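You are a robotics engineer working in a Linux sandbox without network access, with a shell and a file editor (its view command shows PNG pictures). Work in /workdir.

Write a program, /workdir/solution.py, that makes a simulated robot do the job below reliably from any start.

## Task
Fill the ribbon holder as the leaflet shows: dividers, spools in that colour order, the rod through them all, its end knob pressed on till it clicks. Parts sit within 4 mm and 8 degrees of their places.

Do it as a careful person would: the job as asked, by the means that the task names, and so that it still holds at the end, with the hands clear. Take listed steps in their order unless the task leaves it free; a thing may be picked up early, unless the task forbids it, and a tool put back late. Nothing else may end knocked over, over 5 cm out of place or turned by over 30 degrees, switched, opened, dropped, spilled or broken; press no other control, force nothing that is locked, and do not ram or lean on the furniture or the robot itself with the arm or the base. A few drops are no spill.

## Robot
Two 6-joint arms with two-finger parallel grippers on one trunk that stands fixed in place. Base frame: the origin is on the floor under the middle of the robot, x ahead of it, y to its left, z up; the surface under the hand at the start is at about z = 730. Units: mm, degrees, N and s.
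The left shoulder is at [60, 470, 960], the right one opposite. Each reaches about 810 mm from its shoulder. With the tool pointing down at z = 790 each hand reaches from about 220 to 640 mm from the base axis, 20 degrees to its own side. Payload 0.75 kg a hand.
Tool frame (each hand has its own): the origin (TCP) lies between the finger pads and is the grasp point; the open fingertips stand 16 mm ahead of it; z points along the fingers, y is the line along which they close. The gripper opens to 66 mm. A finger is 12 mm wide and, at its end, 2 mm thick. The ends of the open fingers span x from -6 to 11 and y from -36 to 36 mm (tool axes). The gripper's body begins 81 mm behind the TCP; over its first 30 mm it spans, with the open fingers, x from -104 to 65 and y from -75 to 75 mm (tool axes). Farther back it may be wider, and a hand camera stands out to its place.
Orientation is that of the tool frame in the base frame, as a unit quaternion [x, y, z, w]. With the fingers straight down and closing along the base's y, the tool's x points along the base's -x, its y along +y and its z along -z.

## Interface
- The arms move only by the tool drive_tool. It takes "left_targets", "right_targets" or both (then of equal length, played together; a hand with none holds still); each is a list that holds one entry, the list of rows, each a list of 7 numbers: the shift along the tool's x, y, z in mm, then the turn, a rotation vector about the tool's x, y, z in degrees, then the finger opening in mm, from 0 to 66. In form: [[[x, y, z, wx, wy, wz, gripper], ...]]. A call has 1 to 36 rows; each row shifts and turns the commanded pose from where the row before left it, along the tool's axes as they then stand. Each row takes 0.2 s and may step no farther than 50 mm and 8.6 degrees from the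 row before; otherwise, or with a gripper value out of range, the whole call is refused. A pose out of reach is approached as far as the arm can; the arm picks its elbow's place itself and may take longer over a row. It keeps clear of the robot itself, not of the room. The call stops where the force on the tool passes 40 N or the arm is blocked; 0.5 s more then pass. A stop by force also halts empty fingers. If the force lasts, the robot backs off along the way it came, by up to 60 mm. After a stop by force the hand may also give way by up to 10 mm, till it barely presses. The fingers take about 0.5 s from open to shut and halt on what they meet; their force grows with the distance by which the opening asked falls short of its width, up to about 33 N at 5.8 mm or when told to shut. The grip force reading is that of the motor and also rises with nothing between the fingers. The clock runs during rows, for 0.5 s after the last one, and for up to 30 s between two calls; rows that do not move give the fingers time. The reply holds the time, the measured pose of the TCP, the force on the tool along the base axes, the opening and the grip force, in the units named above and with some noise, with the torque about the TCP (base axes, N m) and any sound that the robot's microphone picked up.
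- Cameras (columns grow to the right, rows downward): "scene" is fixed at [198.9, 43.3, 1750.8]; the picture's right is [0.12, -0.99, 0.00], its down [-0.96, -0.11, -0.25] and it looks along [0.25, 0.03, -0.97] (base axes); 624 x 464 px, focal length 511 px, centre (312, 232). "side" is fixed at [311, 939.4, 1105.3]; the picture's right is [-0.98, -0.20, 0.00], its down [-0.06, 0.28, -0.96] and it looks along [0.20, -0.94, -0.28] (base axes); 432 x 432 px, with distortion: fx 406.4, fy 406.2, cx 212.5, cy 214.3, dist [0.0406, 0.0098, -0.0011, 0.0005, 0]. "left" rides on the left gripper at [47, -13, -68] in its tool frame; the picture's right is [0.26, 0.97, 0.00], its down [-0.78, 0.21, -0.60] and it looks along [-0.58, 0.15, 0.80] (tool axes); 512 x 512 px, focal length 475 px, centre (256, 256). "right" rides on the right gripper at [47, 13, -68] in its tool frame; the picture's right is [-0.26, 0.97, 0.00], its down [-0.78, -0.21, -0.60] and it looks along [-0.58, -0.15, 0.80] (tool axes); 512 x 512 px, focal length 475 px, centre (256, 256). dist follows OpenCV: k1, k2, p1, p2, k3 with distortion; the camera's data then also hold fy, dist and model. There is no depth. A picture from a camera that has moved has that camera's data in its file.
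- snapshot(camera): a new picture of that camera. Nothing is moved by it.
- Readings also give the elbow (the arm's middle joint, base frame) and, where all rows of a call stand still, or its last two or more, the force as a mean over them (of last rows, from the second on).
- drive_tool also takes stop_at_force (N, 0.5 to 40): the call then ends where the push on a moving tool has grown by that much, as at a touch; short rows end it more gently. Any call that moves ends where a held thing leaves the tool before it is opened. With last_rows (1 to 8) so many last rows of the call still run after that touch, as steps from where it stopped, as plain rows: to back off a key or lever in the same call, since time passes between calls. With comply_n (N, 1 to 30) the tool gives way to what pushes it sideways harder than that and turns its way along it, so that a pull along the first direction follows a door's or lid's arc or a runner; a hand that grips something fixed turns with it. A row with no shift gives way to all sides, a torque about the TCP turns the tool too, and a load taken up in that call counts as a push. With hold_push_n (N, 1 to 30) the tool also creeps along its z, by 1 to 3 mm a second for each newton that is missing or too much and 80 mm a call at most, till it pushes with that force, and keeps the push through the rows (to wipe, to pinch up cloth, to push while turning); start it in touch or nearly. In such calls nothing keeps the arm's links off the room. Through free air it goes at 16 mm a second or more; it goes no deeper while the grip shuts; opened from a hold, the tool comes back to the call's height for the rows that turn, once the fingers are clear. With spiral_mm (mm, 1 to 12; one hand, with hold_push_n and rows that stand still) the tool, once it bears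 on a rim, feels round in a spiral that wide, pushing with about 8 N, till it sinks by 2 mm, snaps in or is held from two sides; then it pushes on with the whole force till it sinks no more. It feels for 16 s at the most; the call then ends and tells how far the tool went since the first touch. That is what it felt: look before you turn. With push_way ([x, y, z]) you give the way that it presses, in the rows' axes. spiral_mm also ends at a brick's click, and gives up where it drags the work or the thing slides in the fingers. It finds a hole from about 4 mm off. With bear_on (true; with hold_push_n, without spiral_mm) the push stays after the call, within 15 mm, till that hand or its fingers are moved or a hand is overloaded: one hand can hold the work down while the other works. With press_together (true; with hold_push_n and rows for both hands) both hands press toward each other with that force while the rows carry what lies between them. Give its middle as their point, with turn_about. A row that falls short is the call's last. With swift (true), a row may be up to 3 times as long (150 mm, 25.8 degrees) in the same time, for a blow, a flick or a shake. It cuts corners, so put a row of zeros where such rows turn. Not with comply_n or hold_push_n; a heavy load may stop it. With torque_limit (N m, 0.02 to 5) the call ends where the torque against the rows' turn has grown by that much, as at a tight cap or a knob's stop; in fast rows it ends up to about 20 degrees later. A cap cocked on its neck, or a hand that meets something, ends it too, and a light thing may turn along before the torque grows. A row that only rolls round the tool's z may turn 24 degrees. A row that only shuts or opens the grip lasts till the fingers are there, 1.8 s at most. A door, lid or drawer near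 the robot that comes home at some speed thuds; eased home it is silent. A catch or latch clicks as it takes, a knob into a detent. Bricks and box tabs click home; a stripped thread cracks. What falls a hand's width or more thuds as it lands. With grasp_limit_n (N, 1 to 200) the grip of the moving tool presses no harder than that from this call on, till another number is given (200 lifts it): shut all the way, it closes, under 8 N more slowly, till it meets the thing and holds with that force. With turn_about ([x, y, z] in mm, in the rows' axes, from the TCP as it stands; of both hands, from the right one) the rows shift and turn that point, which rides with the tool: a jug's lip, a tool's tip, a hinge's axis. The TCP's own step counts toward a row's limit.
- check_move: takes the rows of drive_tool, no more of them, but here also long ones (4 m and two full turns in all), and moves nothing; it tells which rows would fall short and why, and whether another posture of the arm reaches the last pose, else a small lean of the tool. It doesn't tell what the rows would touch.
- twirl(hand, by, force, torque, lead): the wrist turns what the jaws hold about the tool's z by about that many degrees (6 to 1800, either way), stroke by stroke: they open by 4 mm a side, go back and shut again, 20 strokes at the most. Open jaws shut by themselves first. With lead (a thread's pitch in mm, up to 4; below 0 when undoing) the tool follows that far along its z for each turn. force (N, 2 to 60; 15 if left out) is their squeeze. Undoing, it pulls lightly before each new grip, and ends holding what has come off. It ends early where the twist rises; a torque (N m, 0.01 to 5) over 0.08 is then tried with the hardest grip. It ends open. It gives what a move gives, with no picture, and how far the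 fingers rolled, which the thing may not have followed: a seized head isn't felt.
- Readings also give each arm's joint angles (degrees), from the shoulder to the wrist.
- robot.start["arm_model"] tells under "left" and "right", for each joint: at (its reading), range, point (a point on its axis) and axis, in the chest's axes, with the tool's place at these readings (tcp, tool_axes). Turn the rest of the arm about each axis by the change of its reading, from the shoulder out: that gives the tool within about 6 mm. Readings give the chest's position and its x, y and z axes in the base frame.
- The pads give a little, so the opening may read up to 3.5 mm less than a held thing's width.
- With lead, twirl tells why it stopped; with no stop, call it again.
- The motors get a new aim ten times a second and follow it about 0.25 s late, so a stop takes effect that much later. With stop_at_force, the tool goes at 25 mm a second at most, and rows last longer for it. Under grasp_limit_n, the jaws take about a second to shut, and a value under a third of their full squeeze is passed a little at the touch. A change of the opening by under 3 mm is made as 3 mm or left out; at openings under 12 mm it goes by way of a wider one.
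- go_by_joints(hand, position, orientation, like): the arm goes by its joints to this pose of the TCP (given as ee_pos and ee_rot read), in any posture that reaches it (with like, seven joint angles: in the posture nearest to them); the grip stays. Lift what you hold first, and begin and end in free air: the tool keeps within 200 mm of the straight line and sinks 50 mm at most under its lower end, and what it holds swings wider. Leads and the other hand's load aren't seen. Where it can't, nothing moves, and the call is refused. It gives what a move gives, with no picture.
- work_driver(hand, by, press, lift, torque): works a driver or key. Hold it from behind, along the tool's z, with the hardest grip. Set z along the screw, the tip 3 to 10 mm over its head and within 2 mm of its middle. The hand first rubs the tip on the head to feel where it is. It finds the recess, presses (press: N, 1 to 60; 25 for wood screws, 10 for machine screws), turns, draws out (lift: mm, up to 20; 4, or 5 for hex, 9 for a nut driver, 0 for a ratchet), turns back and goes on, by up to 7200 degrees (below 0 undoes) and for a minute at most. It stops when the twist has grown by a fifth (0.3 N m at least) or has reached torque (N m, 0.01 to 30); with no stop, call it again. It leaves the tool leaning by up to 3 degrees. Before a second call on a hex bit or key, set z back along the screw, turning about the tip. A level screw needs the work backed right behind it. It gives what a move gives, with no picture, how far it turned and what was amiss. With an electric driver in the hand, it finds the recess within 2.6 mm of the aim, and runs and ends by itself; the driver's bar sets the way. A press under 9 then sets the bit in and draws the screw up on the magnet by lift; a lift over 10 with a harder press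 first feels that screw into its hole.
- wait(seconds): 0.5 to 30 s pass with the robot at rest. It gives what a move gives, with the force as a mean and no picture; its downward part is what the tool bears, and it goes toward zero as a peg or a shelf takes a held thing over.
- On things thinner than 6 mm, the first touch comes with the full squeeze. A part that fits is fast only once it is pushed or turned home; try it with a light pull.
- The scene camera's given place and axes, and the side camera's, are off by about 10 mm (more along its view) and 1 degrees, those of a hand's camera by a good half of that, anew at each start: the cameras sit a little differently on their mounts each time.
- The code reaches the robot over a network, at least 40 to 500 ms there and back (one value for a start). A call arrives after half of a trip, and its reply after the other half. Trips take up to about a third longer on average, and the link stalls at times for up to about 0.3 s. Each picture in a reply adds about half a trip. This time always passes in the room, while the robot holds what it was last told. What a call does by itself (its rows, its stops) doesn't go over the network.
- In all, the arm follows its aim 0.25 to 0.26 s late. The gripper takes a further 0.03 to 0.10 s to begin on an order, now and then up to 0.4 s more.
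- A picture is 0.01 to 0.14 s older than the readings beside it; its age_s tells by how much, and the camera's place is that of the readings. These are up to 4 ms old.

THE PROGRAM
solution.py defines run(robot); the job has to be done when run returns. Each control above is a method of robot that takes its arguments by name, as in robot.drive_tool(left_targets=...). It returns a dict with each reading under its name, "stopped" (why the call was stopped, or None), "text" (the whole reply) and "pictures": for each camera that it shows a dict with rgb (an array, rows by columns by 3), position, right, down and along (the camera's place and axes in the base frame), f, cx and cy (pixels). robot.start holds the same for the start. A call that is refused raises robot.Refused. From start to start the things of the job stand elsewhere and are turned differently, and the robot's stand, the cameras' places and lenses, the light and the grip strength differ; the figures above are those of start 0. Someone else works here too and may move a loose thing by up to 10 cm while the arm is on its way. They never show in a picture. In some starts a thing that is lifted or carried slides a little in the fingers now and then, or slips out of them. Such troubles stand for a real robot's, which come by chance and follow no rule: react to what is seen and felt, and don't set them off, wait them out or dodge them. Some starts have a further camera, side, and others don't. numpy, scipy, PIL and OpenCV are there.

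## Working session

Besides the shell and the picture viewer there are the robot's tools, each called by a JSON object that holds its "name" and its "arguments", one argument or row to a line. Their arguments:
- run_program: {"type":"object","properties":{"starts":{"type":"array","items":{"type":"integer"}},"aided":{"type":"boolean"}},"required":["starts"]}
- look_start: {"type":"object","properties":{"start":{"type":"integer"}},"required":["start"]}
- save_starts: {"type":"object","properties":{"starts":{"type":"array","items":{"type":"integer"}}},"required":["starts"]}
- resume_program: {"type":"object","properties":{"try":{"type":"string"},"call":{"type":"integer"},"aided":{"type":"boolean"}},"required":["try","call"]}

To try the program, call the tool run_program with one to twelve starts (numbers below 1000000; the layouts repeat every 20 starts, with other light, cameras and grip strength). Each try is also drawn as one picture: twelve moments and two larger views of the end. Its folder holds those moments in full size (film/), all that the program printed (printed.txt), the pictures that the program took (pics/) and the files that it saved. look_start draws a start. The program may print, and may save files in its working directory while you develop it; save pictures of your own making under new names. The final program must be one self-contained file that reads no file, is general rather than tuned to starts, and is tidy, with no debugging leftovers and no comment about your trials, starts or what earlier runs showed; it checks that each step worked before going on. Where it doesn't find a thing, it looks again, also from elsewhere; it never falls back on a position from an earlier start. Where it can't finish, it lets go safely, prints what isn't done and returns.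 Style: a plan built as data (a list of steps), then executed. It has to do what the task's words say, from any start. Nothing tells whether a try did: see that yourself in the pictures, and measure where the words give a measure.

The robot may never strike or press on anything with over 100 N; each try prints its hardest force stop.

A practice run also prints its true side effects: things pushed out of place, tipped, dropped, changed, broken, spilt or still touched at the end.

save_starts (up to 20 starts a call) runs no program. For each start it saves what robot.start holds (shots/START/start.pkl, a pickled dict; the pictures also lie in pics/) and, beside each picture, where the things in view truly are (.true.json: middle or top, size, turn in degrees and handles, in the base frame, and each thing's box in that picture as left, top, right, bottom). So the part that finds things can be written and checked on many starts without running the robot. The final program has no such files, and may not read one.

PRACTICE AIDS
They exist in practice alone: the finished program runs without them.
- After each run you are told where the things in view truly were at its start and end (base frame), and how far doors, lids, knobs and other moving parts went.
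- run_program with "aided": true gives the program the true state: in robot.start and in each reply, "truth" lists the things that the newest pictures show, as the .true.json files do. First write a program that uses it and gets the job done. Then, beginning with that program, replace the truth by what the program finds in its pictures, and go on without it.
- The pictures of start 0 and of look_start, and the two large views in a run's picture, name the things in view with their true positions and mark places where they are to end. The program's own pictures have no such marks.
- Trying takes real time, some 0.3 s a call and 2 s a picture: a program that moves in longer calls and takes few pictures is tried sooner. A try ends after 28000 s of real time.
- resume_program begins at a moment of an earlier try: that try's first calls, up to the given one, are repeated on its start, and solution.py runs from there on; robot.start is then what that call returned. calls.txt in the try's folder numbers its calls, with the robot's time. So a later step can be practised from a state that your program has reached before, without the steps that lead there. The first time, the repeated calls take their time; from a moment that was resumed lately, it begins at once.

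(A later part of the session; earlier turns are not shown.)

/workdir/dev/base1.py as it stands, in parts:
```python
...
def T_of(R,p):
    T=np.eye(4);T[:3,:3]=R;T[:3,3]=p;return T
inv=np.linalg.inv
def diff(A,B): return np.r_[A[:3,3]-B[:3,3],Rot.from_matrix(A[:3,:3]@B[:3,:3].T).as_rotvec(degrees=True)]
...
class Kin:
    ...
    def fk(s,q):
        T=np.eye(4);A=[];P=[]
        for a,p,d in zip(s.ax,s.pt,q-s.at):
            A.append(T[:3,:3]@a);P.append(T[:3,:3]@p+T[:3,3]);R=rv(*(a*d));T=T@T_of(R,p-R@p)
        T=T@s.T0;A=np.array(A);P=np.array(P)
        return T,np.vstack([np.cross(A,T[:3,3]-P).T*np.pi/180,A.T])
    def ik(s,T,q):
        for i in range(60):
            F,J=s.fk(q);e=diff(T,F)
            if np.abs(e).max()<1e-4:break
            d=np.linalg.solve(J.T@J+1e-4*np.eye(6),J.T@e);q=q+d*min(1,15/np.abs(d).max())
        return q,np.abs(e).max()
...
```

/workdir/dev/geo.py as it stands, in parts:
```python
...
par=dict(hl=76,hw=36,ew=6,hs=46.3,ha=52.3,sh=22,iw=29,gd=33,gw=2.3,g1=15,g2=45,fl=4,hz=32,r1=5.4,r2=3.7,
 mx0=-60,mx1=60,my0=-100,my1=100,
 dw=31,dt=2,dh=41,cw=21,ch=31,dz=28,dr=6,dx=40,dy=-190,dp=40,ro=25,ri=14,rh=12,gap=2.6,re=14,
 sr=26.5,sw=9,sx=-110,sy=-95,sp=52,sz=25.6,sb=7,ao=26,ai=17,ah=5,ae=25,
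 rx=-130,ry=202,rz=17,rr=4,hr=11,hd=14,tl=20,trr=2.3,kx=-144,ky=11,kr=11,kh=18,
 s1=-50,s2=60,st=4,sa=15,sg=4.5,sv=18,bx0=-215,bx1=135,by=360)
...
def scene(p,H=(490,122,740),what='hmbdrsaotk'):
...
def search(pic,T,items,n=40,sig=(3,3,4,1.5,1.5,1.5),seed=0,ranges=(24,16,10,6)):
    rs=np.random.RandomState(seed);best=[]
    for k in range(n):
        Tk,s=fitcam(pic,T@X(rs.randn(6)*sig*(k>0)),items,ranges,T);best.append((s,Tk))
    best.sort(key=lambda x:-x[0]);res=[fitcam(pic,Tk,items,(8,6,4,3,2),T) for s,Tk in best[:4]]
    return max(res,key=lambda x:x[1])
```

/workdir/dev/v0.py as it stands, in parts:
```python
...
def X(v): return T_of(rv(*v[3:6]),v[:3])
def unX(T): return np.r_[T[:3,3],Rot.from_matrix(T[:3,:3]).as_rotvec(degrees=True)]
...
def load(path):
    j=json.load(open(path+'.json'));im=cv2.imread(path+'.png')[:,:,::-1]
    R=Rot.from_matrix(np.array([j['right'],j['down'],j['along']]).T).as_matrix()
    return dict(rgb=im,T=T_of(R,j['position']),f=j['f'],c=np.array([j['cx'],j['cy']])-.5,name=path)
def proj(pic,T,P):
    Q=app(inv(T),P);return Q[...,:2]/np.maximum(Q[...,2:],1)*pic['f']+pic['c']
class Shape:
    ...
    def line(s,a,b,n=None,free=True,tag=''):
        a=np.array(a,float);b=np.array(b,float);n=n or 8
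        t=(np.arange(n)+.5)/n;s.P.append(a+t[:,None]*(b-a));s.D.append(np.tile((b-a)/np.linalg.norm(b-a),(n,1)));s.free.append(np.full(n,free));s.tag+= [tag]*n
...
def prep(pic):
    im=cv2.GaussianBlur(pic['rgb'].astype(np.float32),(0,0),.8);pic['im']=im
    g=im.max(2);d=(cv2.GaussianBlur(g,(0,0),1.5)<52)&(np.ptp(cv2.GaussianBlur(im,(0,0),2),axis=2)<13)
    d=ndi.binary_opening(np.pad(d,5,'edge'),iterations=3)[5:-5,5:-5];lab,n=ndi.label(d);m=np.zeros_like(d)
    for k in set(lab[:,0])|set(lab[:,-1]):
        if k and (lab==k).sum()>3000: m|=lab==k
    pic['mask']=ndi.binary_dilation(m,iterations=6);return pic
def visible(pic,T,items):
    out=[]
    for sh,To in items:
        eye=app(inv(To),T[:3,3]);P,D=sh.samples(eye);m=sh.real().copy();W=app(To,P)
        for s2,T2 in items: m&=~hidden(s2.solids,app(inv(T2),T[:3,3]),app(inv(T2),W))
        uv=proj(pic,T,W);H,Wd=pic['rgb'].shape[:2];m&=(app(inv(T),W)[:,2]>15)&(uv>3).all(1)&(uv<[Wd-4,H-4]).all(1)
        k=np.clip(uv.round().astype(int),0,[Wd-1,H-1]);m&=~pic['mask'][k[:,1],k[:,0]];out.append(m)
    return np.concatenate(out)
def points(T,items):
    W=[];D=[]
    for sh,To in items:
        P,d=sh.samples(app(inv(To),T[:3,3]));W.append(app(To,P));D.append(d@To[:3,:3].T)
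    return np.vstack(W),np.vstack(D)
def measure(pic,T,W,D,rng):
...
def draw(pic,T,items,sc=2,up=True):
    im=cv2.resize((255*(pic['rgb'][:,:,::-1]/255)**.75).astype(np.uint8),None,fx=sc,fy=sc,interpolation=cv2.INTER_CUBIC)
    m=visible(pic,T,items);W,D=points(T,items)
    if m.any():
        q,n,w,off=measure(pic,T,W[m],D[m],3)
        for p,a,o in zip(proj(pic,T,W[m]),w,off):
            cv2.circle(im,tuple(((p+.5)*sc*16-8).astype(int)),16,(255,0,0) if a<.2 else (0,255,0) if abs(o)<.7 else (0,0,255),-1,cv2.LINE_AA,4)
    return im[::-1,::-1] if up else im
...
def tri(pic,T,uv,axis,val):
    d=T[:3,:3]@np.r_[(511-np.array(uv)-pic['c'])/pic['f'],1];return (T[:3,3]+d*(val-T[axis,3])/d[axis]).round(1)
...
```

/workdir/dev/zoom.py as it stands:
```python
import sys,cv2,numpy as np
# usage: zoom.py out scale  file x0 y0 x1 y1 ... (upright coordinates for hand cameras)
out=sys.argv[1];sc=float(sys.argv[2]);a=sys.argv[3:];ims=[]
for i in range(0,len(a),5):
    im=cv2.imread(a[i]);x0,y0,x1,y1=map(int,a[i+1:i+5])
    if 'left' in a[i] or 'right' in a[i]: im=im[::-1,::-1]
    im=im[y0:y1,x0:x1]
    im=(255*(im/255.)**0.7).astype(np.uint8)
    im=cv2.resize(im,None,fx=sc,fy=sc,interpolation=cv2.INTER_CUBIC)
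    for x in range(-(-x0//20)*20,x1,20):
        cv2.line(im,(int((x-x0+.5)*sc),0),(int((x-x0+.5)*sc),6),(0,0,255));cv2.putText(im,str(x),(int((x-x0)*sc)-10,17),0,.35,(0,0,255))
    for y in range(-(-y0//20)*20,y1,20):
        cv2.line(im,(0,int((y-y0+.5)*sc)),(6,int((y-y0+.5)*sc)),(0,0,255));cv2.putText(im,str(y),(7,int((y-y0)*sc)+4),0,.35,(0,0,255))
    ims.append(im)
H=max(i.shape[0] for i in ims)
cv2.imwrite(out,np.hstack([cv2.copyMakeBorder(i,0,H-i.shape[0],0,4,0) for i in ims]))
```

```bash
cd /workdir; ls runs/004_start7; head -8 runs/004_start7/printed.txt | cut -c1-200; cat > tmp/a.py <<'E'
import sys;sys.path.insert(0,'dev')
from base1 import *
np.set_printoptions(suppress=True,linewidth=200,precision=2)
LOG,st=pickle.load(open('runs/004_start7/log.pkl','rb'))
K={s:Kin(st,s) for s in('left','right')}
for i,e in enumerate(LOG):
    s=e['side'];r=e['r']
    if 'cmd' not in e:continue
    q=np.array(r[s+'_joint angles'])[[0,1,3,4,5,6]];T=T_of(Rot.from_quat(r[s+'_ee_rot']).as_matrix(),r[s+'_ee_pos'])
    qm,_=K[s].ik(T,q);qc,_=K[s].ik(e['cmd'],q)
    if i<66 and i%2==0 or i>78 and i%3==0:print(i,s[0],'qc',qc.round(1),'qm-qc',qm-qc,'q-qm',(q-qm).round(1))
print([e for e in LOG if 'snap' in e][0]['keys'],[e for e in LOG if 'snap' in e][0]['truth'][:1])
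E
python3 tmp/a.py
```

```text
calls.txt
film
film.png
log.pkl
pics
printed.txt
solution.py
left t 2.2 cmd [450. 122. 860.] err [-3.1  0.8  1.8  0.1  0.4 -0.1] F [-4.6, 5.7, 0.6] g 66.0 []
left t 49.6 cmd [433.5 104.7 850.8] err [ 1.1  1.1  2.5 -0.2 -0.2 -0.1] F [-2.8, 3.9, 1.7] g 66.0 []
left t 51.3 cmd [433.5 104.7 850.8] err [ 1.1  0.9  2.4 -0.2 -0.2 -0.1] F [-2.4, 3.7, 1.9] g 66.0 []
left t 53.0 cmd [433.5 104.7 850.8] err [ 1.1  0.8  2.3 -0.2 -0.2 -0.1] F [-1.9, 2.4, 1.5] g 66.0 []
left t 54.6 cmd [433.5 104.7 850.8] err [ 1.   0.6  2.1 -0.2 -0.2 -0.1] F [-1.9, 2.4, 1.4] g 66.0 []
left t 56.9 cmd [400. 330. 850.] err [ 0.1 -2.6 -5.  -0.3  0.7  0.2] F [6.3, -3.3, -2.2] g 66.0 []
left t 58.1 cmd [400. 330. 850.] err [-0.4 -2.6 -5.  -0.3  0.7  0.2] F [6.5, -2.6, -3.1] g 66.0 []
left t 59.8 cmd [400. 330. 850.] err [-1.1 -2.6 -5.6 -0.5  0.7  0.1] F [6.6, -2.2, -2.3] g 49.9 []
0 l qc [44.4 34.9 77.7 -8.  60.5 47.9] qm-qc [ 0.12 -0.47  0.42  0.21  0.38 -0.12] q-qm [-0.  -0.   0.1  0.1 -0.1 -0.1]
2 l qc [44.6 35.1 77.5 -7.8 60.7 48.1] qm-qc [-0.12 -0.39  0.24  0.28  0.04 -0.36] q-qm [ 0.   0.   0.  -0.1 -0.   0.1]
4 l qc [45.  35.5 77.1 -7.4 61.1 48.5] qm-qc [-0.15 -0.68  0.6  -0.11 -0.46 -0.03] q-qm [ 0.1 -0.  -0.  -0.   0.1  0.1]
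6 l qc [45.4 35.9 76.7 -7.  61.5 48.9] qm-qc [-0.19 -0.61  0.51 -0.05 -0.24 -0.2 ] q-qm [ 0.   0.  -0.1  0.1  0.2 -0.1]
8 l qc [45.8 36.3 76.3 -6.6 61.9 49.3] qm-qc [-0.19 -0.42  0.43  0.17 -0.17 -0.26] q-qm [-0.   0.  -0.1  0.1 -0.  -0.1]
10 l qc [46.2 36.7 75.9 -6.2 62.3 49.7] qm-qc [-0.14 -0.76  0.78 -0.09 -0.54 -0.27] q-qm [-0.1  0.1 -0.1  0.1  0.1 -0.1]
14 l qc [46.  36.5 76.1 -6.4 62.1 49.5] qm-qc [ 0.16  0.09 -0.2   0.49  0.28  0.17] q-qm [ 0.   0.  -0.  -0.   0.   0.1]
16 l qc [45.6 36.1 76.5 -6.8 61.7 49.1] qm-qc [ 0.03  0.54 -0.34  0.47  0.25  0.03] q-qm [-0.  -0.   0.1  0.  -0.1 -0.1]
18 l qc [45.4 35.9 76.7 -7.  61.5 48.9] qm-qc [ 0.2   0.58 -0.15  0.38 -0.01  0.13] q-qm [ 0.   0.1 -0.3  0.   0.2 -0. ]
20 l qc [45.  35.5 77.1 -7.4 61.1 48.5] qm-qc [ 0.12  1.05 -0.45  0.55  0.25  0.05] q-qm [-0.  -0.  -0.1 -0.1  0.1 -0. ]
24 l qc [44.4 34.9 77.7 -8.  60.5 47.9] qm-qc [ 0.22  1.39 -0.33  0.35  0.11  0.12] q-qm [-0.   0.  -0.1  0.   0.1 -0.1]
26 l qc [44.  34.5 78.1 -8.4 60.1 47.5] qm-qc [ 0.14  1.61 -0.78  0.47  0.68 -0.2 ] q-qm [-0.  -0.1  0.1  0.  -0.2  0. ]
28 l qc [43.8 34.3 78.3 -8.6 59.9 47.3] qm-qc [ 0.13  1.19 -0.18  0.63  0.01 -0.02] q-qm [-0.   0.  -0.   0.   0.1  0. ]
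30 l qc [43.4 33.9 78.7 -9.  59.5 46.9] qm-qc [ 0.15  1.43 -0.49  0.53  0.3   0.13] q-qm [ 0.1 -0.  -0.  -0.   0.   0.1]
32 l qc [43.  33.5 79.1 -9.4 59.1 46.5] qm-qc [ 0.01  1.52 -0.59  0.73  0.36 -0.25] q-qm [ 0.1 -0.  -0.  -0.1  0.2  0.1]
34 l qc [42.6 33.1 79.5 -9.8 58.7 46.1] qm-qc [ 0.16  1.61 -0.72  0.59  0.61  0.15] q-qm [ 0.   0.  -0.1 -0.1  0.1  0.1]
38 l qc [42.8 33.3 79.3 -9.6 58.9 46.3] qm-qc [-0.19  0.88  0.04  0.13 -0.05 -0.27] q-qm [-0.   0.   0.   0.  -0.  -0.1]
40 l qc [43.2 33.7 78.9 -9.2 59.3 46.7] qm-qc [-0.19  0.51  0.21 -0.04 -0.09 -0.07] q-qm [ 0.  -0.1  0.1  0.1 -0.1  0. ]
42 l qc [43.4 33.9 78.7 -9.  59.5 46.9] qm-qc [-0.2   0.26  0.41  0.02 -0.3  -0.32] q-qm [ 0.  -0.  -0.   0.1  0.   0. ]
44 l qc [43.8 34.3 78.3 -8.6 59.9 47.3] qm-qc [-0.09 -0.07  0.4   0.31 -0.3  -0.23] q-qm [ 0.  -0.1  0.1 -0.1 -0.1  0.2]
48 l qc [44.4 34.9 77.7 -8.  60.5 47.9] qm-qc [-0.23 -0.33  0.24  0.41 -0.1  -0.29] q-qm [ 0.   0.  -0.1 -0.   0.   0. ]
50 l qc [44.8 35.3 77.3 -7.6 60.9 48.3] qm-qc [-0.18 -0.34  0.16  0.24  0.06 -0.15] q-qm [-0.   0.1 -0.1 -0.1  0.1 -0. ]
52 l qc [45.  35.5 77.1 -7.4 61.1 48.5] qm-qc [-0.12 -0.39  0.15  0.03  0.1  -0.22] q-qm [ 0.   0.  -0.1  0.   0.  -0.1]
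54 l qc [45.4 35.9 76.7 -7.  61.5 48.9] qm-qc [-0.13 -0.51  0.41  0.31 -0.08 -0.07] q-qm [-0.1  0.  -0.   0.1  0.  -0.1]
56 l qc [45.8 36.3 76.3 -6.6 61.9 49.3] qm-qc [-0.13 -0.5   0.37  0.16 -0.19 -0.31] q-qm [ 0.   0.   0.  -0.1  0.   0. ]
58 l qc [46.2 36.7 75.9 -6.2 62.3 49.7] qm-qc [-0.11 -0.23 -0.03 -0.06  0.24  0.04] q-qm [ 0.  -0.1  0.1  0.  -0.1 -0. ]
62 l qc [46.4 36.9 75.7 -6.  62.5 49.9] qm-qc [-0.16 -0.37  0.19 -0.01 -0.13 -0.22] q-qm [ 0.1 -0.  -0.  -0.1 -0.1  0.1]
64 l qc [46.4 36.9 75.7 -6.  62.5 49.9] qm-qc [-0.12 -0.32  0.16 -0.01 -0.14 -0.18] q-qm [ 0.   0.   0.  -0.  -0.   0.1]
81 l qc [ 13.1   8.4 128.4  -0.1  43.3 -76.9] qm-qc [ 0.34 -0.19 -0.16  1.18 -0.09 -0.19] q-qm [ 0.  -0.1  0.1 -0.1 -0.1  0. ]
87 l qc [49.7 27.9 96.   0.  56.1 49.6] qm-qc [-0.21 -0.35  0.46  0.06 -0.52 -0.02] q-qm [ 0.   0.  -0.1 -0.   0.  -0.1]
93 l qc [45.  36.1 47.6  0.  96.3 45. ] qm-qc [-0.06 -0.44  0.52  0.33 -0.41 -0.26] q-qm [-0.  -0.  -0.  -0.1  0.   0. ]
99 r qc [41.1 38.6 70.4  0.  71.1 41. ] qm-qc [-0.07 -0.28 -0.54  0.19  0.5   0.1 ] q-qm [-0. -0. -0. -0.  0. -0.]
102 r qc [41.1 38.6 70.4  0.  71.1 41. ] qm-qc [-0.06 -0.17 -0.54  0.18  0.56 -0.  ] q-qm [-0.  -0.   0.1 -0.  -0.   0.1]
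108 r qc [41.1 38.6 70.4  0.  71.1 41. ] qm-qc [-0.03 -0.1  -0.5   0.17  0.61  0.14] q-qm [-0.  -0.   0.  -0.  -0.1 -0.1]
114 r qc [ 35.4  38.1  74.    1.9  58.1 -10.5] qm-qc [ 0.01  1.74 -1.12  0.08  0.95 -0.08] q-qm [ 0.1 -0.   0.  -0.1  0.   0.2]
120 r qc [ 36.1  24.5  86.8  -0.   68.8 -33.9] qm-qc [-0.13  0.98 -0.35  0.37 -0.3  -0.48] q-qm [ 0.   0.1 -0.1  0.1  0.1 -0. ]
126 r qc [60.4 38.8 70.6 -9.5 65.9 63.9] qm-qc [-0.01 -0.31  0.22  0.08  0.23 -0.18] q-qm [-0.  -0.1  0.1 -0.  -0.2  0.1]
['stopped', 'text', 'taken', 'truth', 'pictures'] [{'name': 'ribbon spool', 'centre': [380.0, -25.0, 765.0], 'size': [53.0, 53.0, 18.0], 'yaw': 0.0, 'tilt': 90, 'foot_top_z': [739.0, 792.0]}]
```

```bash
cd /workdir; cat > tmp/a.py <<'E'
import sys;sys.path.insert(0,'dev')
from base1 import *
import cv2
np.set_printoptions(suppress=True,linewidth=200,precision=2)
LOG,st=pickle.load(open('runs/004_start7/log.pkl','rb'))
K={s:Kin(st,s) for s in('left','right')}
D=[]
for i,e in enumerate(LOG[:66]):
    s=e['side'];r=e['r']
    if 'cmd' not in e:continue
    q=np.array(r[s+'_joint angles'])[[0,1,3,4,5,6]];T=T_of(Rot.from_quat(r[s+'_ee_rot']).as_matrix(),r[s+'_ee_pos'])
    F,J=K[s].fk(q);W=np.diag([10,10,10,10,10,10]);d=np.linalg.lstsq(np.vstack([W@J,20*np.eye(6)]),np.r_[W@diff(T,F),np.zeros(6)],rcond=None)[0]
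    qc,_=K[s].ik(e['cmd'],q);D.append(np.r_[qc,q+d,diff(T,F)])
D=np.array(D);print(D[:,12:].mean(0),D[:,12:].std(0))
im=np.full((500,1500,3),255,np.uint8)
for j in range(6):
    o=np.array([250+500*(j%3),125+250*(j//3)]);p=(np.c_[(D[:,j]-D[0,j])*110,-(D[:,6+j]-D[:,j])*70]+o).astype(np.int32)
    for k in(-1,0,1):cv2.line(im,(int(o[0]-230),int(o[1]+70*k)),(int(o[0]+230),int(o[1]+70*k)),(200,200,200))
    cv2.polylines(im,[p],False,(255,0,0));[cv2.circle(im,tuple(map(int,a)),2,(0,0,255),-1) for a in p]
cv2.imwrite('tmp/a.png',im)
E
python3 tmp/a.py; ls runs/004_start7/pics/*.png | xargs -n1 basename | tr '\n' ' '; ls -l --time-style=full-iso runs/004_start7 | cut -c24-
```

```text
[ 0.01  0.11 -0.06 -0.    0.   -0.01] [0.27 0.29 0.32 0.06 0.07 0.06]
000_left.png 000_right.png 000_scene.png 000_side.png 015_left.png 020_left.png 026_left.png 032_left.png 042_left.png 048_left.png 053_left.png 059_left.png 069_left.png 078_left.png 080_left.png 082_left.png 085_left.png 087_left.png 089_left.png 093_left.png 095_left.png 098_left.png 100_left.png 103_left.png 105_left.png 107_left.png 110_left.png 112_left.png 114_right.png 118_right.png 120_right.png 122_right.png 125_right.png 127_right.png 129_right.png 132_right.png 134_right.png 136_right.png 139_right.png 141_right.png 143_right.png 145_right.png 148_right.png 150_right.png 152_right.png 
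t     2732 1970-01-01 00:00:00.000000000 +0000 calls.txt
t     4096 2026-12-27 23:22:41.110571635 +0000 film
t  1209232 1970-01-01 00:00:00.000000000 +0000 film.png
t 32740828 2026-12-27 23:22:36.730571450 +0000 log.pkl
t     4096 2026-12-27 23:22:36.677506270 +0000 pics
t     4054 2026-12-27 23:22:36.306571432 +0000 printed.txt
t     4639 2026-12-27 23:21:14.436237247 +0000 solution.py
```

View /workdir/tmp/a.png

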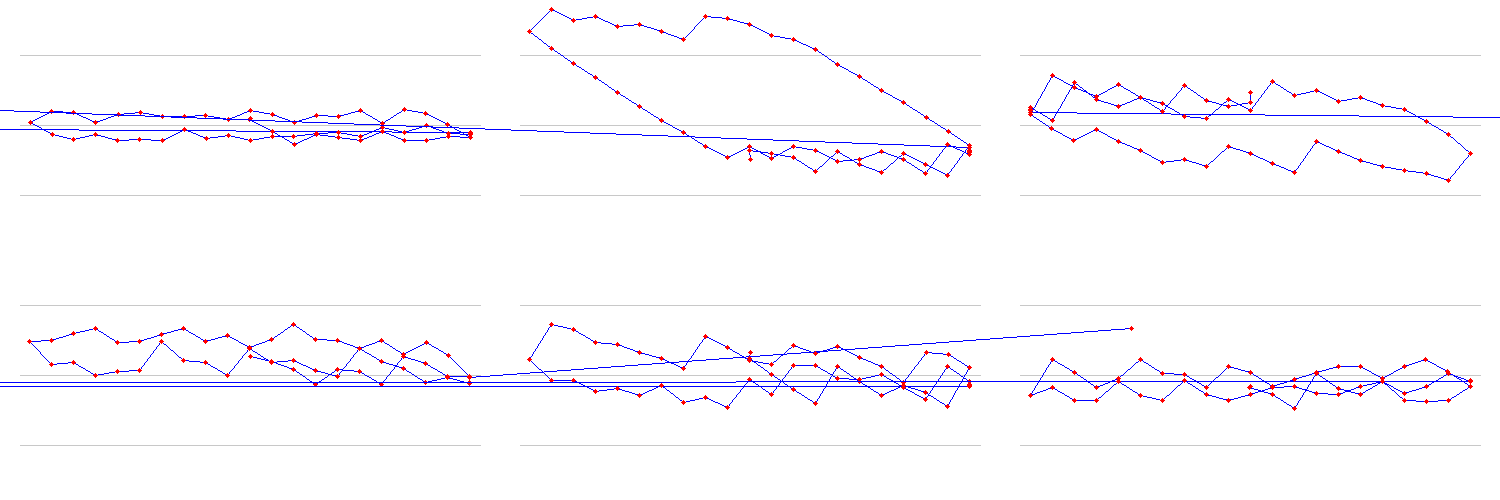

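```bash
cd /workdir; cat > tmp/a.py <<'E'
import sys;sys.path.insert(0,'dev')
from geo import *
P='runs/004_start7/pics/'
q,_=pickle.load(open('tmp/h2.pkl','rb'))
q.update(mx0=-65,mx1=65,my0=-103,my1=103,kx=-116,ky=24,s1=-53,sa=15,sg=5)
names=['114_right','129_right','132_right','134_right','136_right','139_right','141_right','143_right','145_right','148_right','150_right','152_right']
pics=[prep(load(P+n)) for n in names]
it=scene(q,what='hmbdsk');Ts=[]
for p in pics:
    T,s=search(p,p['T'],it,16,(4,4,4,2.5,2.5,1.5));Ts.append(T);print(p['name'][-9:],round(s),unX(inv(p['T'])@T).round(1))
ims=[draw(p,T,scene(q,what='hmbdrsak'),1) for p,T in zip(pics,Ts)]
ims=[ims[i] for i in(1,3,4,6,7,9)]
cv2.imwrite('tmp/a.png',np.vstack([np.hstack(ims[:3]),np.hstack(ims[3:6])]))
pickle.dump((q,dict(zip(names,Ts))),open('tmp/h3.pkl','wb'))
E
time python3 tmp/a.py
```

```text
114_right 491 [-0.1 -5.5 12.2 -1.  -1.3 -0.5]
129_right 274 [-0.2 -4.8 11.7 -0.6 -1.1 -1.1]
132_right 240 [-0.8 -5.7 11.3 -0.7 -0.8 -1. ]
134_right 261 [-0.5 -4.6 10.6  0.8 -1.1 -1.4]
136_right 418 [-0.7 -4.3  9.5  2.  -0.3 -0.5]
139_right 500 [ 0.  -5.4 10.2  2.1 -0.6 -0.8]
141_right 645 [ 0.3 -3.9  9.4  1.5 -1.4 -1.2]
143_right 294 [-8.1 -3.5  1.1  2.1  2.   0.5]
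145_right 479 [-1.8 -6.  11.9 -0.3 -1.2 -1.3]
148_right 514 [-0.1 -6.7 12.7 -1.3 -0.7 -1. ]
150_right 611 [-0.1 -6.3 13.  -1.3 -1.  -0.9]
152_right 223 [ 3.2 -3.   9.4 -0.6 -2.  -1.2]
real	1m3.989s
user	1m3.089s
sys	0m0.395s
```

View /workdir/tmp/a.png

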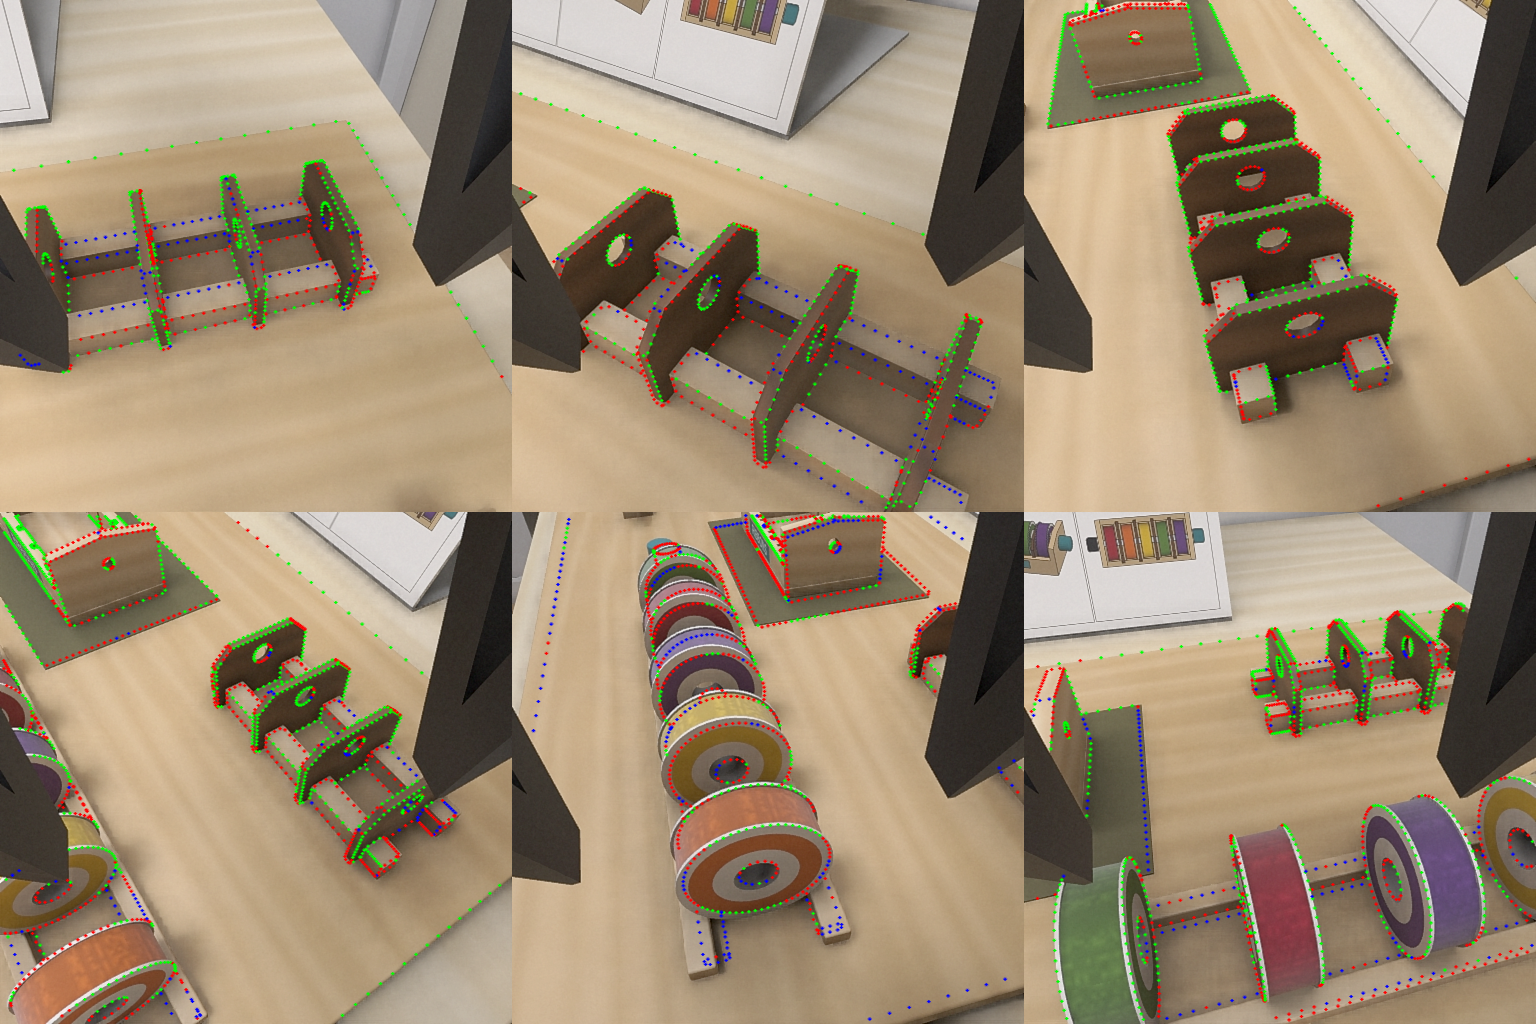

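```bash
cd /workdir; P=runs/004_start7/pics; python3 dev/zoom.py tmp/a1.png 1 $P/078_left.png 0 0 512 512 $P/082_left.png 0 0 512 512 $P/087_left.png 0 0 512 512;  python3 dev/zoom.py tmp/a2.png 1 $P/129_right.png 0 0 512 512 $P/120_right.png 0 0 512 512 $P/127_right.png 0 0 512 512; python3 -c "
import cv2,numpy as np
cv2.imwrite('tmp/a.png',np.vstack([cv2.imread('tmp/a1.png'),cv2.imread('tmp/a2.png')]))"
```

```text
(no output)
```

View /workdir/tmp/a.png

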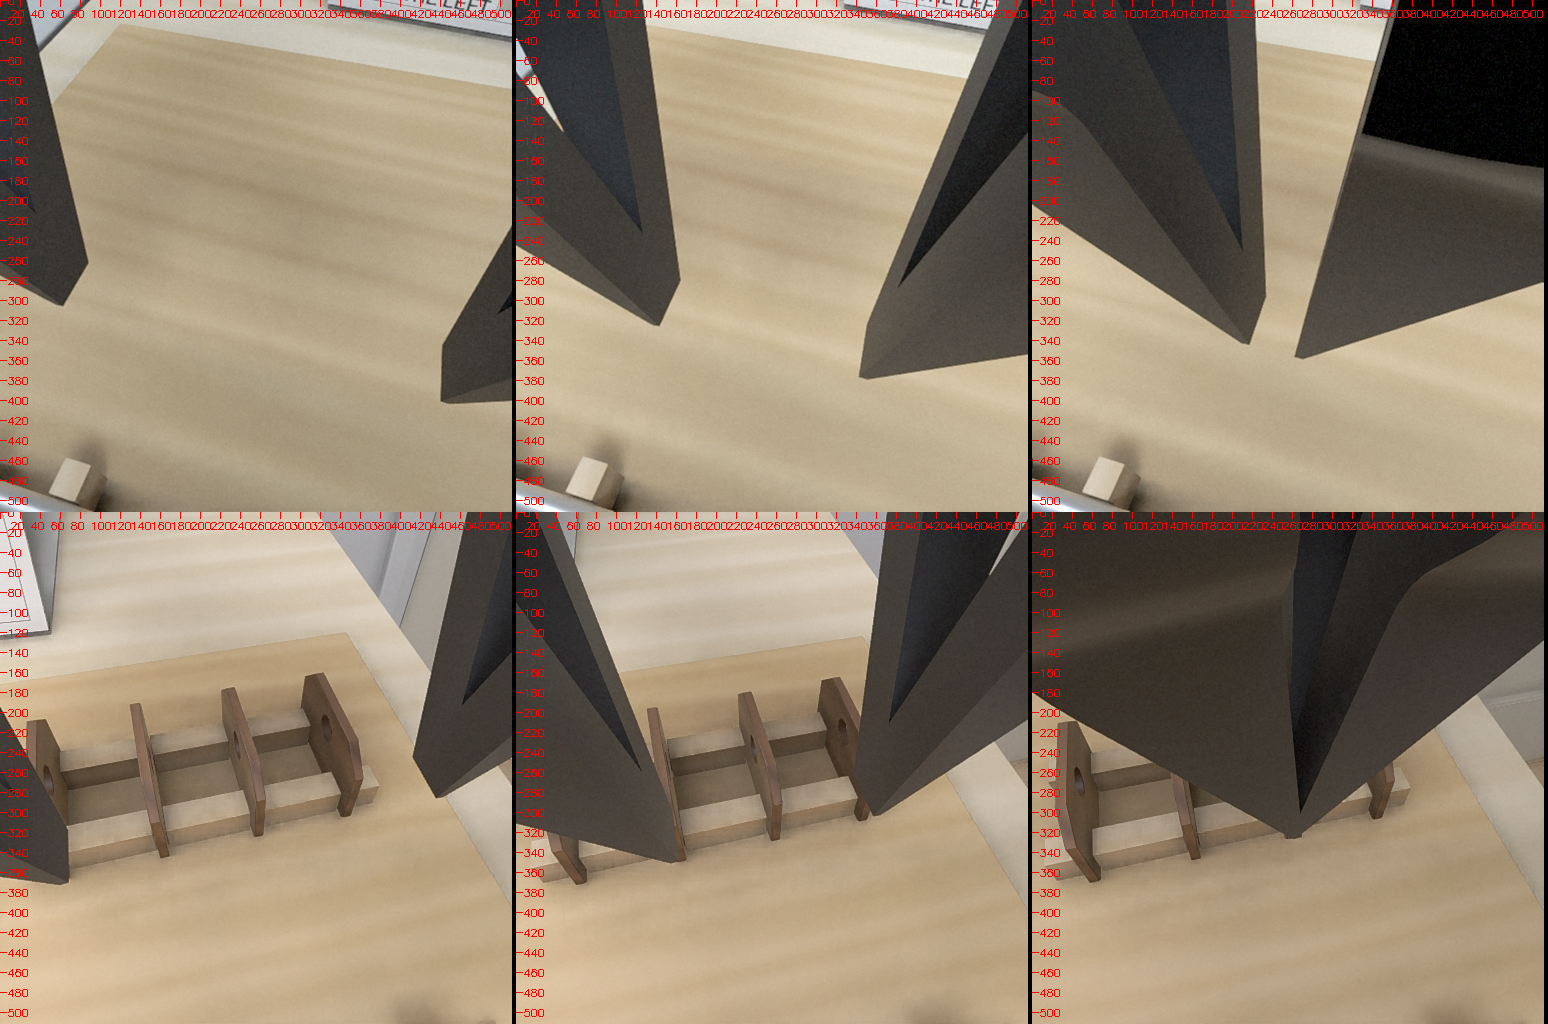

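```bash
cd /workdir; cat > dev/fing.py <<'E'
from geo import *
fpar=dict(w=6,kf=.2,kn=.2,t0=1.5,m=.4,ko=.2,wo=6,g0=0,tilt=0,gs=1)
def fingers(p,op):
    s=Shape();g=type('o',(),p)
    for sg in(-1,1):
        def pt(x,y,d):return np.array([x,sg*(op*g.gs/2+g.g0+y+g.tilt*d),16-d])
        D=50
        a,b=pt(-g.w,0,0),pt(g.w,0,0);c=pt(g.wo,g.t0,0);e=pt(-g.wo,g.t0,0)
        A,B,C,E=pt(-g.w-g.kf*D,0,D),pt(g.w+g.kn*D,0,D),pt(g.wo+g.ko*D,g.t0+g.m*D,D),pt(-g.wo-g.ko*D,g.t0+g.m*D,D)
        s.line(a,b,8);s.line(a,A,30);s.line(c,C,40);s.line(b,B,30);s.line(b,c,1)
        from scipy.spatial import ConvexHull
        h=ConvexHull(np.array([a,b,c,e,A,B,C,E]));s.solids.append((h.equations[:,:3],-h.equations[:,3]))
    return s
def tool_of(r,s): return T_of(Rot.from_quat(r[s+'_ee_rot']).as_matrix(),r[s+'_ee_pos'])
def mkpic(j,name=''):
    R=Rot.from_matrix(np.array([j['right'],j['down'],j['along']]).T).as_matrix()
    p=dict(rgb=j['rgb'],T=T_of(R,j['position']),f=j['f'],c=np.array([j['cx'],j['cy']])-.5,name=name)
    p['im']=cv2.GaussianBlur(p['rgb'].astype(np.float32),(0,0),.8);p['mask']=np.zeros(p['rgb'].shape[:2],bool);return p
def fbundle(groups,Ms,noms,par,free,ranges):
    # groups: list of list of (pic,opening); Ms: camera in tool
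    for rng in ranges:
        obs=[]
        for G,M in zip(groups,Ms):
            o=[]
            for p,op in G:
                it=[(fingers(par,op),np.eye(4))];m=visible(p,M,it);W,D=points(M,it);q,n,w,off=measure(p,M,W[m],D[m],rng);o.append((m,q,n,w))
            obs.append(o)
        cache={}
        def res(par,i,M):
            out=[]
            for (p,op),(m,q,n,w) in zip(groups[i],obs[i]):
                k=(tuple(par.values()),op)
                if k not in cache:cache[k]=np.vstack(fingers(par,op).P)
                out.append(((proj(p,M,cache[k][m])-q)*n).sum(1))
            return np.concatenate(out)
        for it in range(3):
            K=len(free);H=np.zeros((K+6*len(Ms),)*2);H[:K,:K]=np.eye(K)*1;g=np.zeros(len(H));rs=[]
            for i,M in enumerate(Ms):
                r=res(par,i,M);J=np.array([res({**par,k:par[k]+.001},i,M)-r for k in free]+[res(par,i,M@X(e*.001))-r for e in np.eye(6)]).T/.001
                w0=np.concatenate([o[3] for o in obs[i]]);w=w0/(1+(r/(rng*.25))**2)*4/rng**2;ix=np.r_[:K,K+6*i:K+6*i+6];H[np.ix_(ix,ix)]+=J.T@(J*w[:,None]);g[ix]-=J.T@(w*r);rs.append(np.median(np.abs(r[w0>.5])))
                Pr=1/np.array([3,3,6,.7,.7,.7])**2;j=ix[K:];H[j,j]+=Pr;g[j]-=Pr*unX(inv(noms[i])@M)
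            d=np.linalg.solve(H,g);par={**par,**{k:par[k]+d[j] for j,k in enumerate(free)}};Ms=[M@X(d[K+6*i:K+6*i+6]) for i,M in enumerate(Ms)]
    print('med res',np.round(rs,2));sd=np.sqrt(np.diag(inv(H)))[:K]*.5
    print({k:(round(float(par[k]),3),round(float(s),3)) for k,s in zip(free,sd)});return par,Ms
E
cat > tmp/a.py <<'E'
import sys;sys.path.insert(0,'dev')
from fing import *
np.set_printoptions(suppress=True,linewidth=200,precision=2)
LOG,st=pickle.load(open('runs/004_start7/log.pkl','rb'))
S=[(e['side'],mkpic(e['snap']),e['r']) for e in LOG if 'snap' in e]
nom={}
for s in('left','right'):
    v=[inv(tool_of(r,s))@p['T'] for a,p,r in S if a==s];nom[s]=T_of(Rot.from_matrix([m[:3,:3] for m in v]).mean().as_matrix(),np.mean([m[:3,3] for m in v],0));print(nom[s].round(4).tolist())
gl=[(p,r['left_opening']) for a,p,r in S[9:15]];gr=[(p,r['right_opening']) for a,p,r in S[25:31]];print([g[1] for g in gl+gr])
# manual init
def fit(G,pairs,N):
    def f(v):
        M=N@X(v[:6]);o=[]
        for k,sg,x,uv in pairs:o+=list(proj(G[k][0],M,np.array([x,sg*G[k][1]/2,16]))-(511-np.array(uv)))
        return np.r_[o,v[:6]/[3,3,6,.7,.7,.7]]
    r=least_squares(f,np.zeros(6));print(r.x,np.abs(r.fun[:-6]).max());return N@X(r.x)
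Ml=fit(gl,[(0,1,-6,(88,263)),(0,1,6,(63,305)),(0,-1,-6,(442,346)),(0,-1,6,(441,401)),(2,1,-6,(164,280)),(2,1,6,(143,325)),(2,-1,6,(343,376)),(4,1,-6,(234,296)),(4,1,6,(217,343)),(4,-1,6,(263,356))],nom['left'])
Mr=fit(gr,[(5,-1,-6,(413,244)),(5,-1,6,(436,285)),(5,1,-6,(67,317)),(5,1,6,(68,370))],nom['right'])
p=gl[2][0]
for uv in[(126,2),(135,60)]:print('far edge',tri(p,Ml,uv,1,gl[2][1]/2))
for uv in[(60,232),(4,155)]:print('near edge',tri(p,Ml,uv,1,gl[2][1]/2))
def tri2(a,b):
    A=[];B=[]
    for (k,uv) in(a,b):
        d=Ml[:3,:3]@np.r_[(511-np.array(uv)-p['c'])/p['f'],1];A.append(d)
    return A
pickle.dump((nom,Ml,Mr),open('tmp/f0.pkl','wb'))
for m in(.3,.5,.7):
    it=[(fingers({**fpar,'m':m},gl[4][1]),np.eye(4))];W=it[0][0].P;print(m,511-proj(p,Ml,W[2][[10,20]]),511-proj(p,Ml,W[7][[10,20]]))
E
time python3 tmp/a.py
```

```text
[[0.2556, -0.7753, -0.5775, 48.0288], [0.9668, 0.2053, 0.1522, -12.6941], [0.0006, -0.5972, 0.8021, -68.3161], [0.0, 0.0, 0.0, 1.0]]
[[-0.2564, -0.7749, -0.5778, 47.5207], [0.9666, -0.2053, -0.1536, 13.0226], [0.0004, -0.5979, 0.8016, -68.7489], [0.0, 0.0, 0.0, 1.0]]
[66.0, 49.9, 34.9, 19.9, 7.9, 0.0, 49.9, 34.9, 19.9, 7.9, 0.0, 66.0]
[ 1.   -4.96 13.13 -4.38 -1.42 -0.99] 6.798629756438601
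[-1.83 -5.11 11.38 -1.39  0.96 -0.08] 4.390995761263866
far edge [ -7.4  17.4 -32.5]
far edge [ -7.2  17.4 -25.7]
near edge [ 15.3  17.4 -17.4]
near edge [ 18.   17.4 -29.4]
0.3 [[298.35 337.77]
 [336.39 306.79]] [[172.56 307.51]
 [126.59 258.9 ]]
0.5 [[316.75 342.2 ]
 [380.71 316.91]] [[155.75 303.47]
 [ 88.77 250.27]]
0.7 [[335.37 346.68]
 [426.26 327.31]] [[139.12 299.47]
 [ 51.88 241.84]]
real	0m0.695s
user	0m0.627s
sys	0m0.214s
```

```bash
cd /workdir; cat > tmp/a.py <<'E'
import sys;sys.path.insert(0,'dev')
from fing import *
np.set_printoptions(suppress=True,linewidth=200,precision=2)
LOG,st=pickle.load(open('runs/004_start7/log.pkl','rb'))
S=[(e['side'],mkpic(e['snap']),e['r']) for e in LOG if 'snap' in e]
nom,Ml,Mr=pickle.load(open('tmp/f0.pkl','rb'))
for s in nom: print(np.std([unX(inv(nom[s])@inv(tool_of(r,s))@p['T']) for a,p,r in S if a==s],0))
gl=[(p,r['left_opening']) for a,p,r in S[9:14]];gr=[(p,r['right_opening']) for a,p,r in S[25:29]+S[30:31]]
q={**fpar,'kf':.02,'kn':.27,'ko':.27,'m':.5}
q,Ms=fbundle([gl,gr],[Ml,Mr],[nom['left'],nom['right']],q,'kf kn t0 m ko wo g0 tilt'.split(),(20,14,10,6,4,2,2))
for M,s in zip(Ms,nom):print(unX(inv(nom[s])@M))
ims=[draw(p,M,[(fingers(q,op),np.eye(4))],1) for G,M in zip([gl,gr],Ms) for p,op in G]
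ims=[ims[i] for i in(0,2,4,9,6,8)]
cv2.imwrite('tmp/a.png',cv2.resize(np.vstack([np.hstack(ims[:3]),np.hstack(ims[3:6])]),None,fx=.8,fy=.8))
pickle.dump((q,Ms),open('tmp/f1.pkl','wb'))
for i in range(0,20,3):
    s0=pickle.load(open(f'shots/{i}/start.pkl','rb'))
    print([(inv(tool_of(s0,s))@mkpic(s0['pictures'][s])['T'])[:3,3] for s in nom])
E
time python3 tmp/a.py
```

```text
[0.38 0.22 0.25 0.05 0.07 0.08]
[0.31 0.34 0.32 0.11 0.07 0.05]
med res [0.65 0.65]
{'kf': (0.264, 0.005), 'kn': (0.168, 0.004), 't0': (2.209, 0.341), 'm': (0.406, 0.012), 'ko': (0.184, 0.011), 'wo': (4.117, 0.297), 'g0': (0.237, 0.019), 'tilt': (0.07, 0.001)}
[-2.9   1.64 13.94 -0.35  0.97 -1.04]
[ 1.82 -2.75 11.34 -0.2  -1.27  0.57]
[array([ 47.83, -12.67, -68.18]), array([ 47.4 ,  12.66, -68.88])]
[array([ 47.21, -12.12, -68.21]), array([ 47.01,  12.25, -69.17])]
[array([ 47.78, -12.48, -68.33]), array([ 47.3 ,  13.08, -68.42])]
[array([ 46.72, -12.57, -68.38]), array([ 47.62,  12.15, -69.08])]
[array([ 47.62, -12.54, -68.  ]), array([ 47.1 ,  12.66, -68.78])]
[array([ 48.2 , -12.47, -68.17]), array([ 47.88,  13.2 , -69.16])]
[array([ 47.96, -11.88, -68.07]), array([ 47.24,  12.92, -68.72])]
real	0m1.402s
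user	0m1.357s
sys	0m0.223s
```

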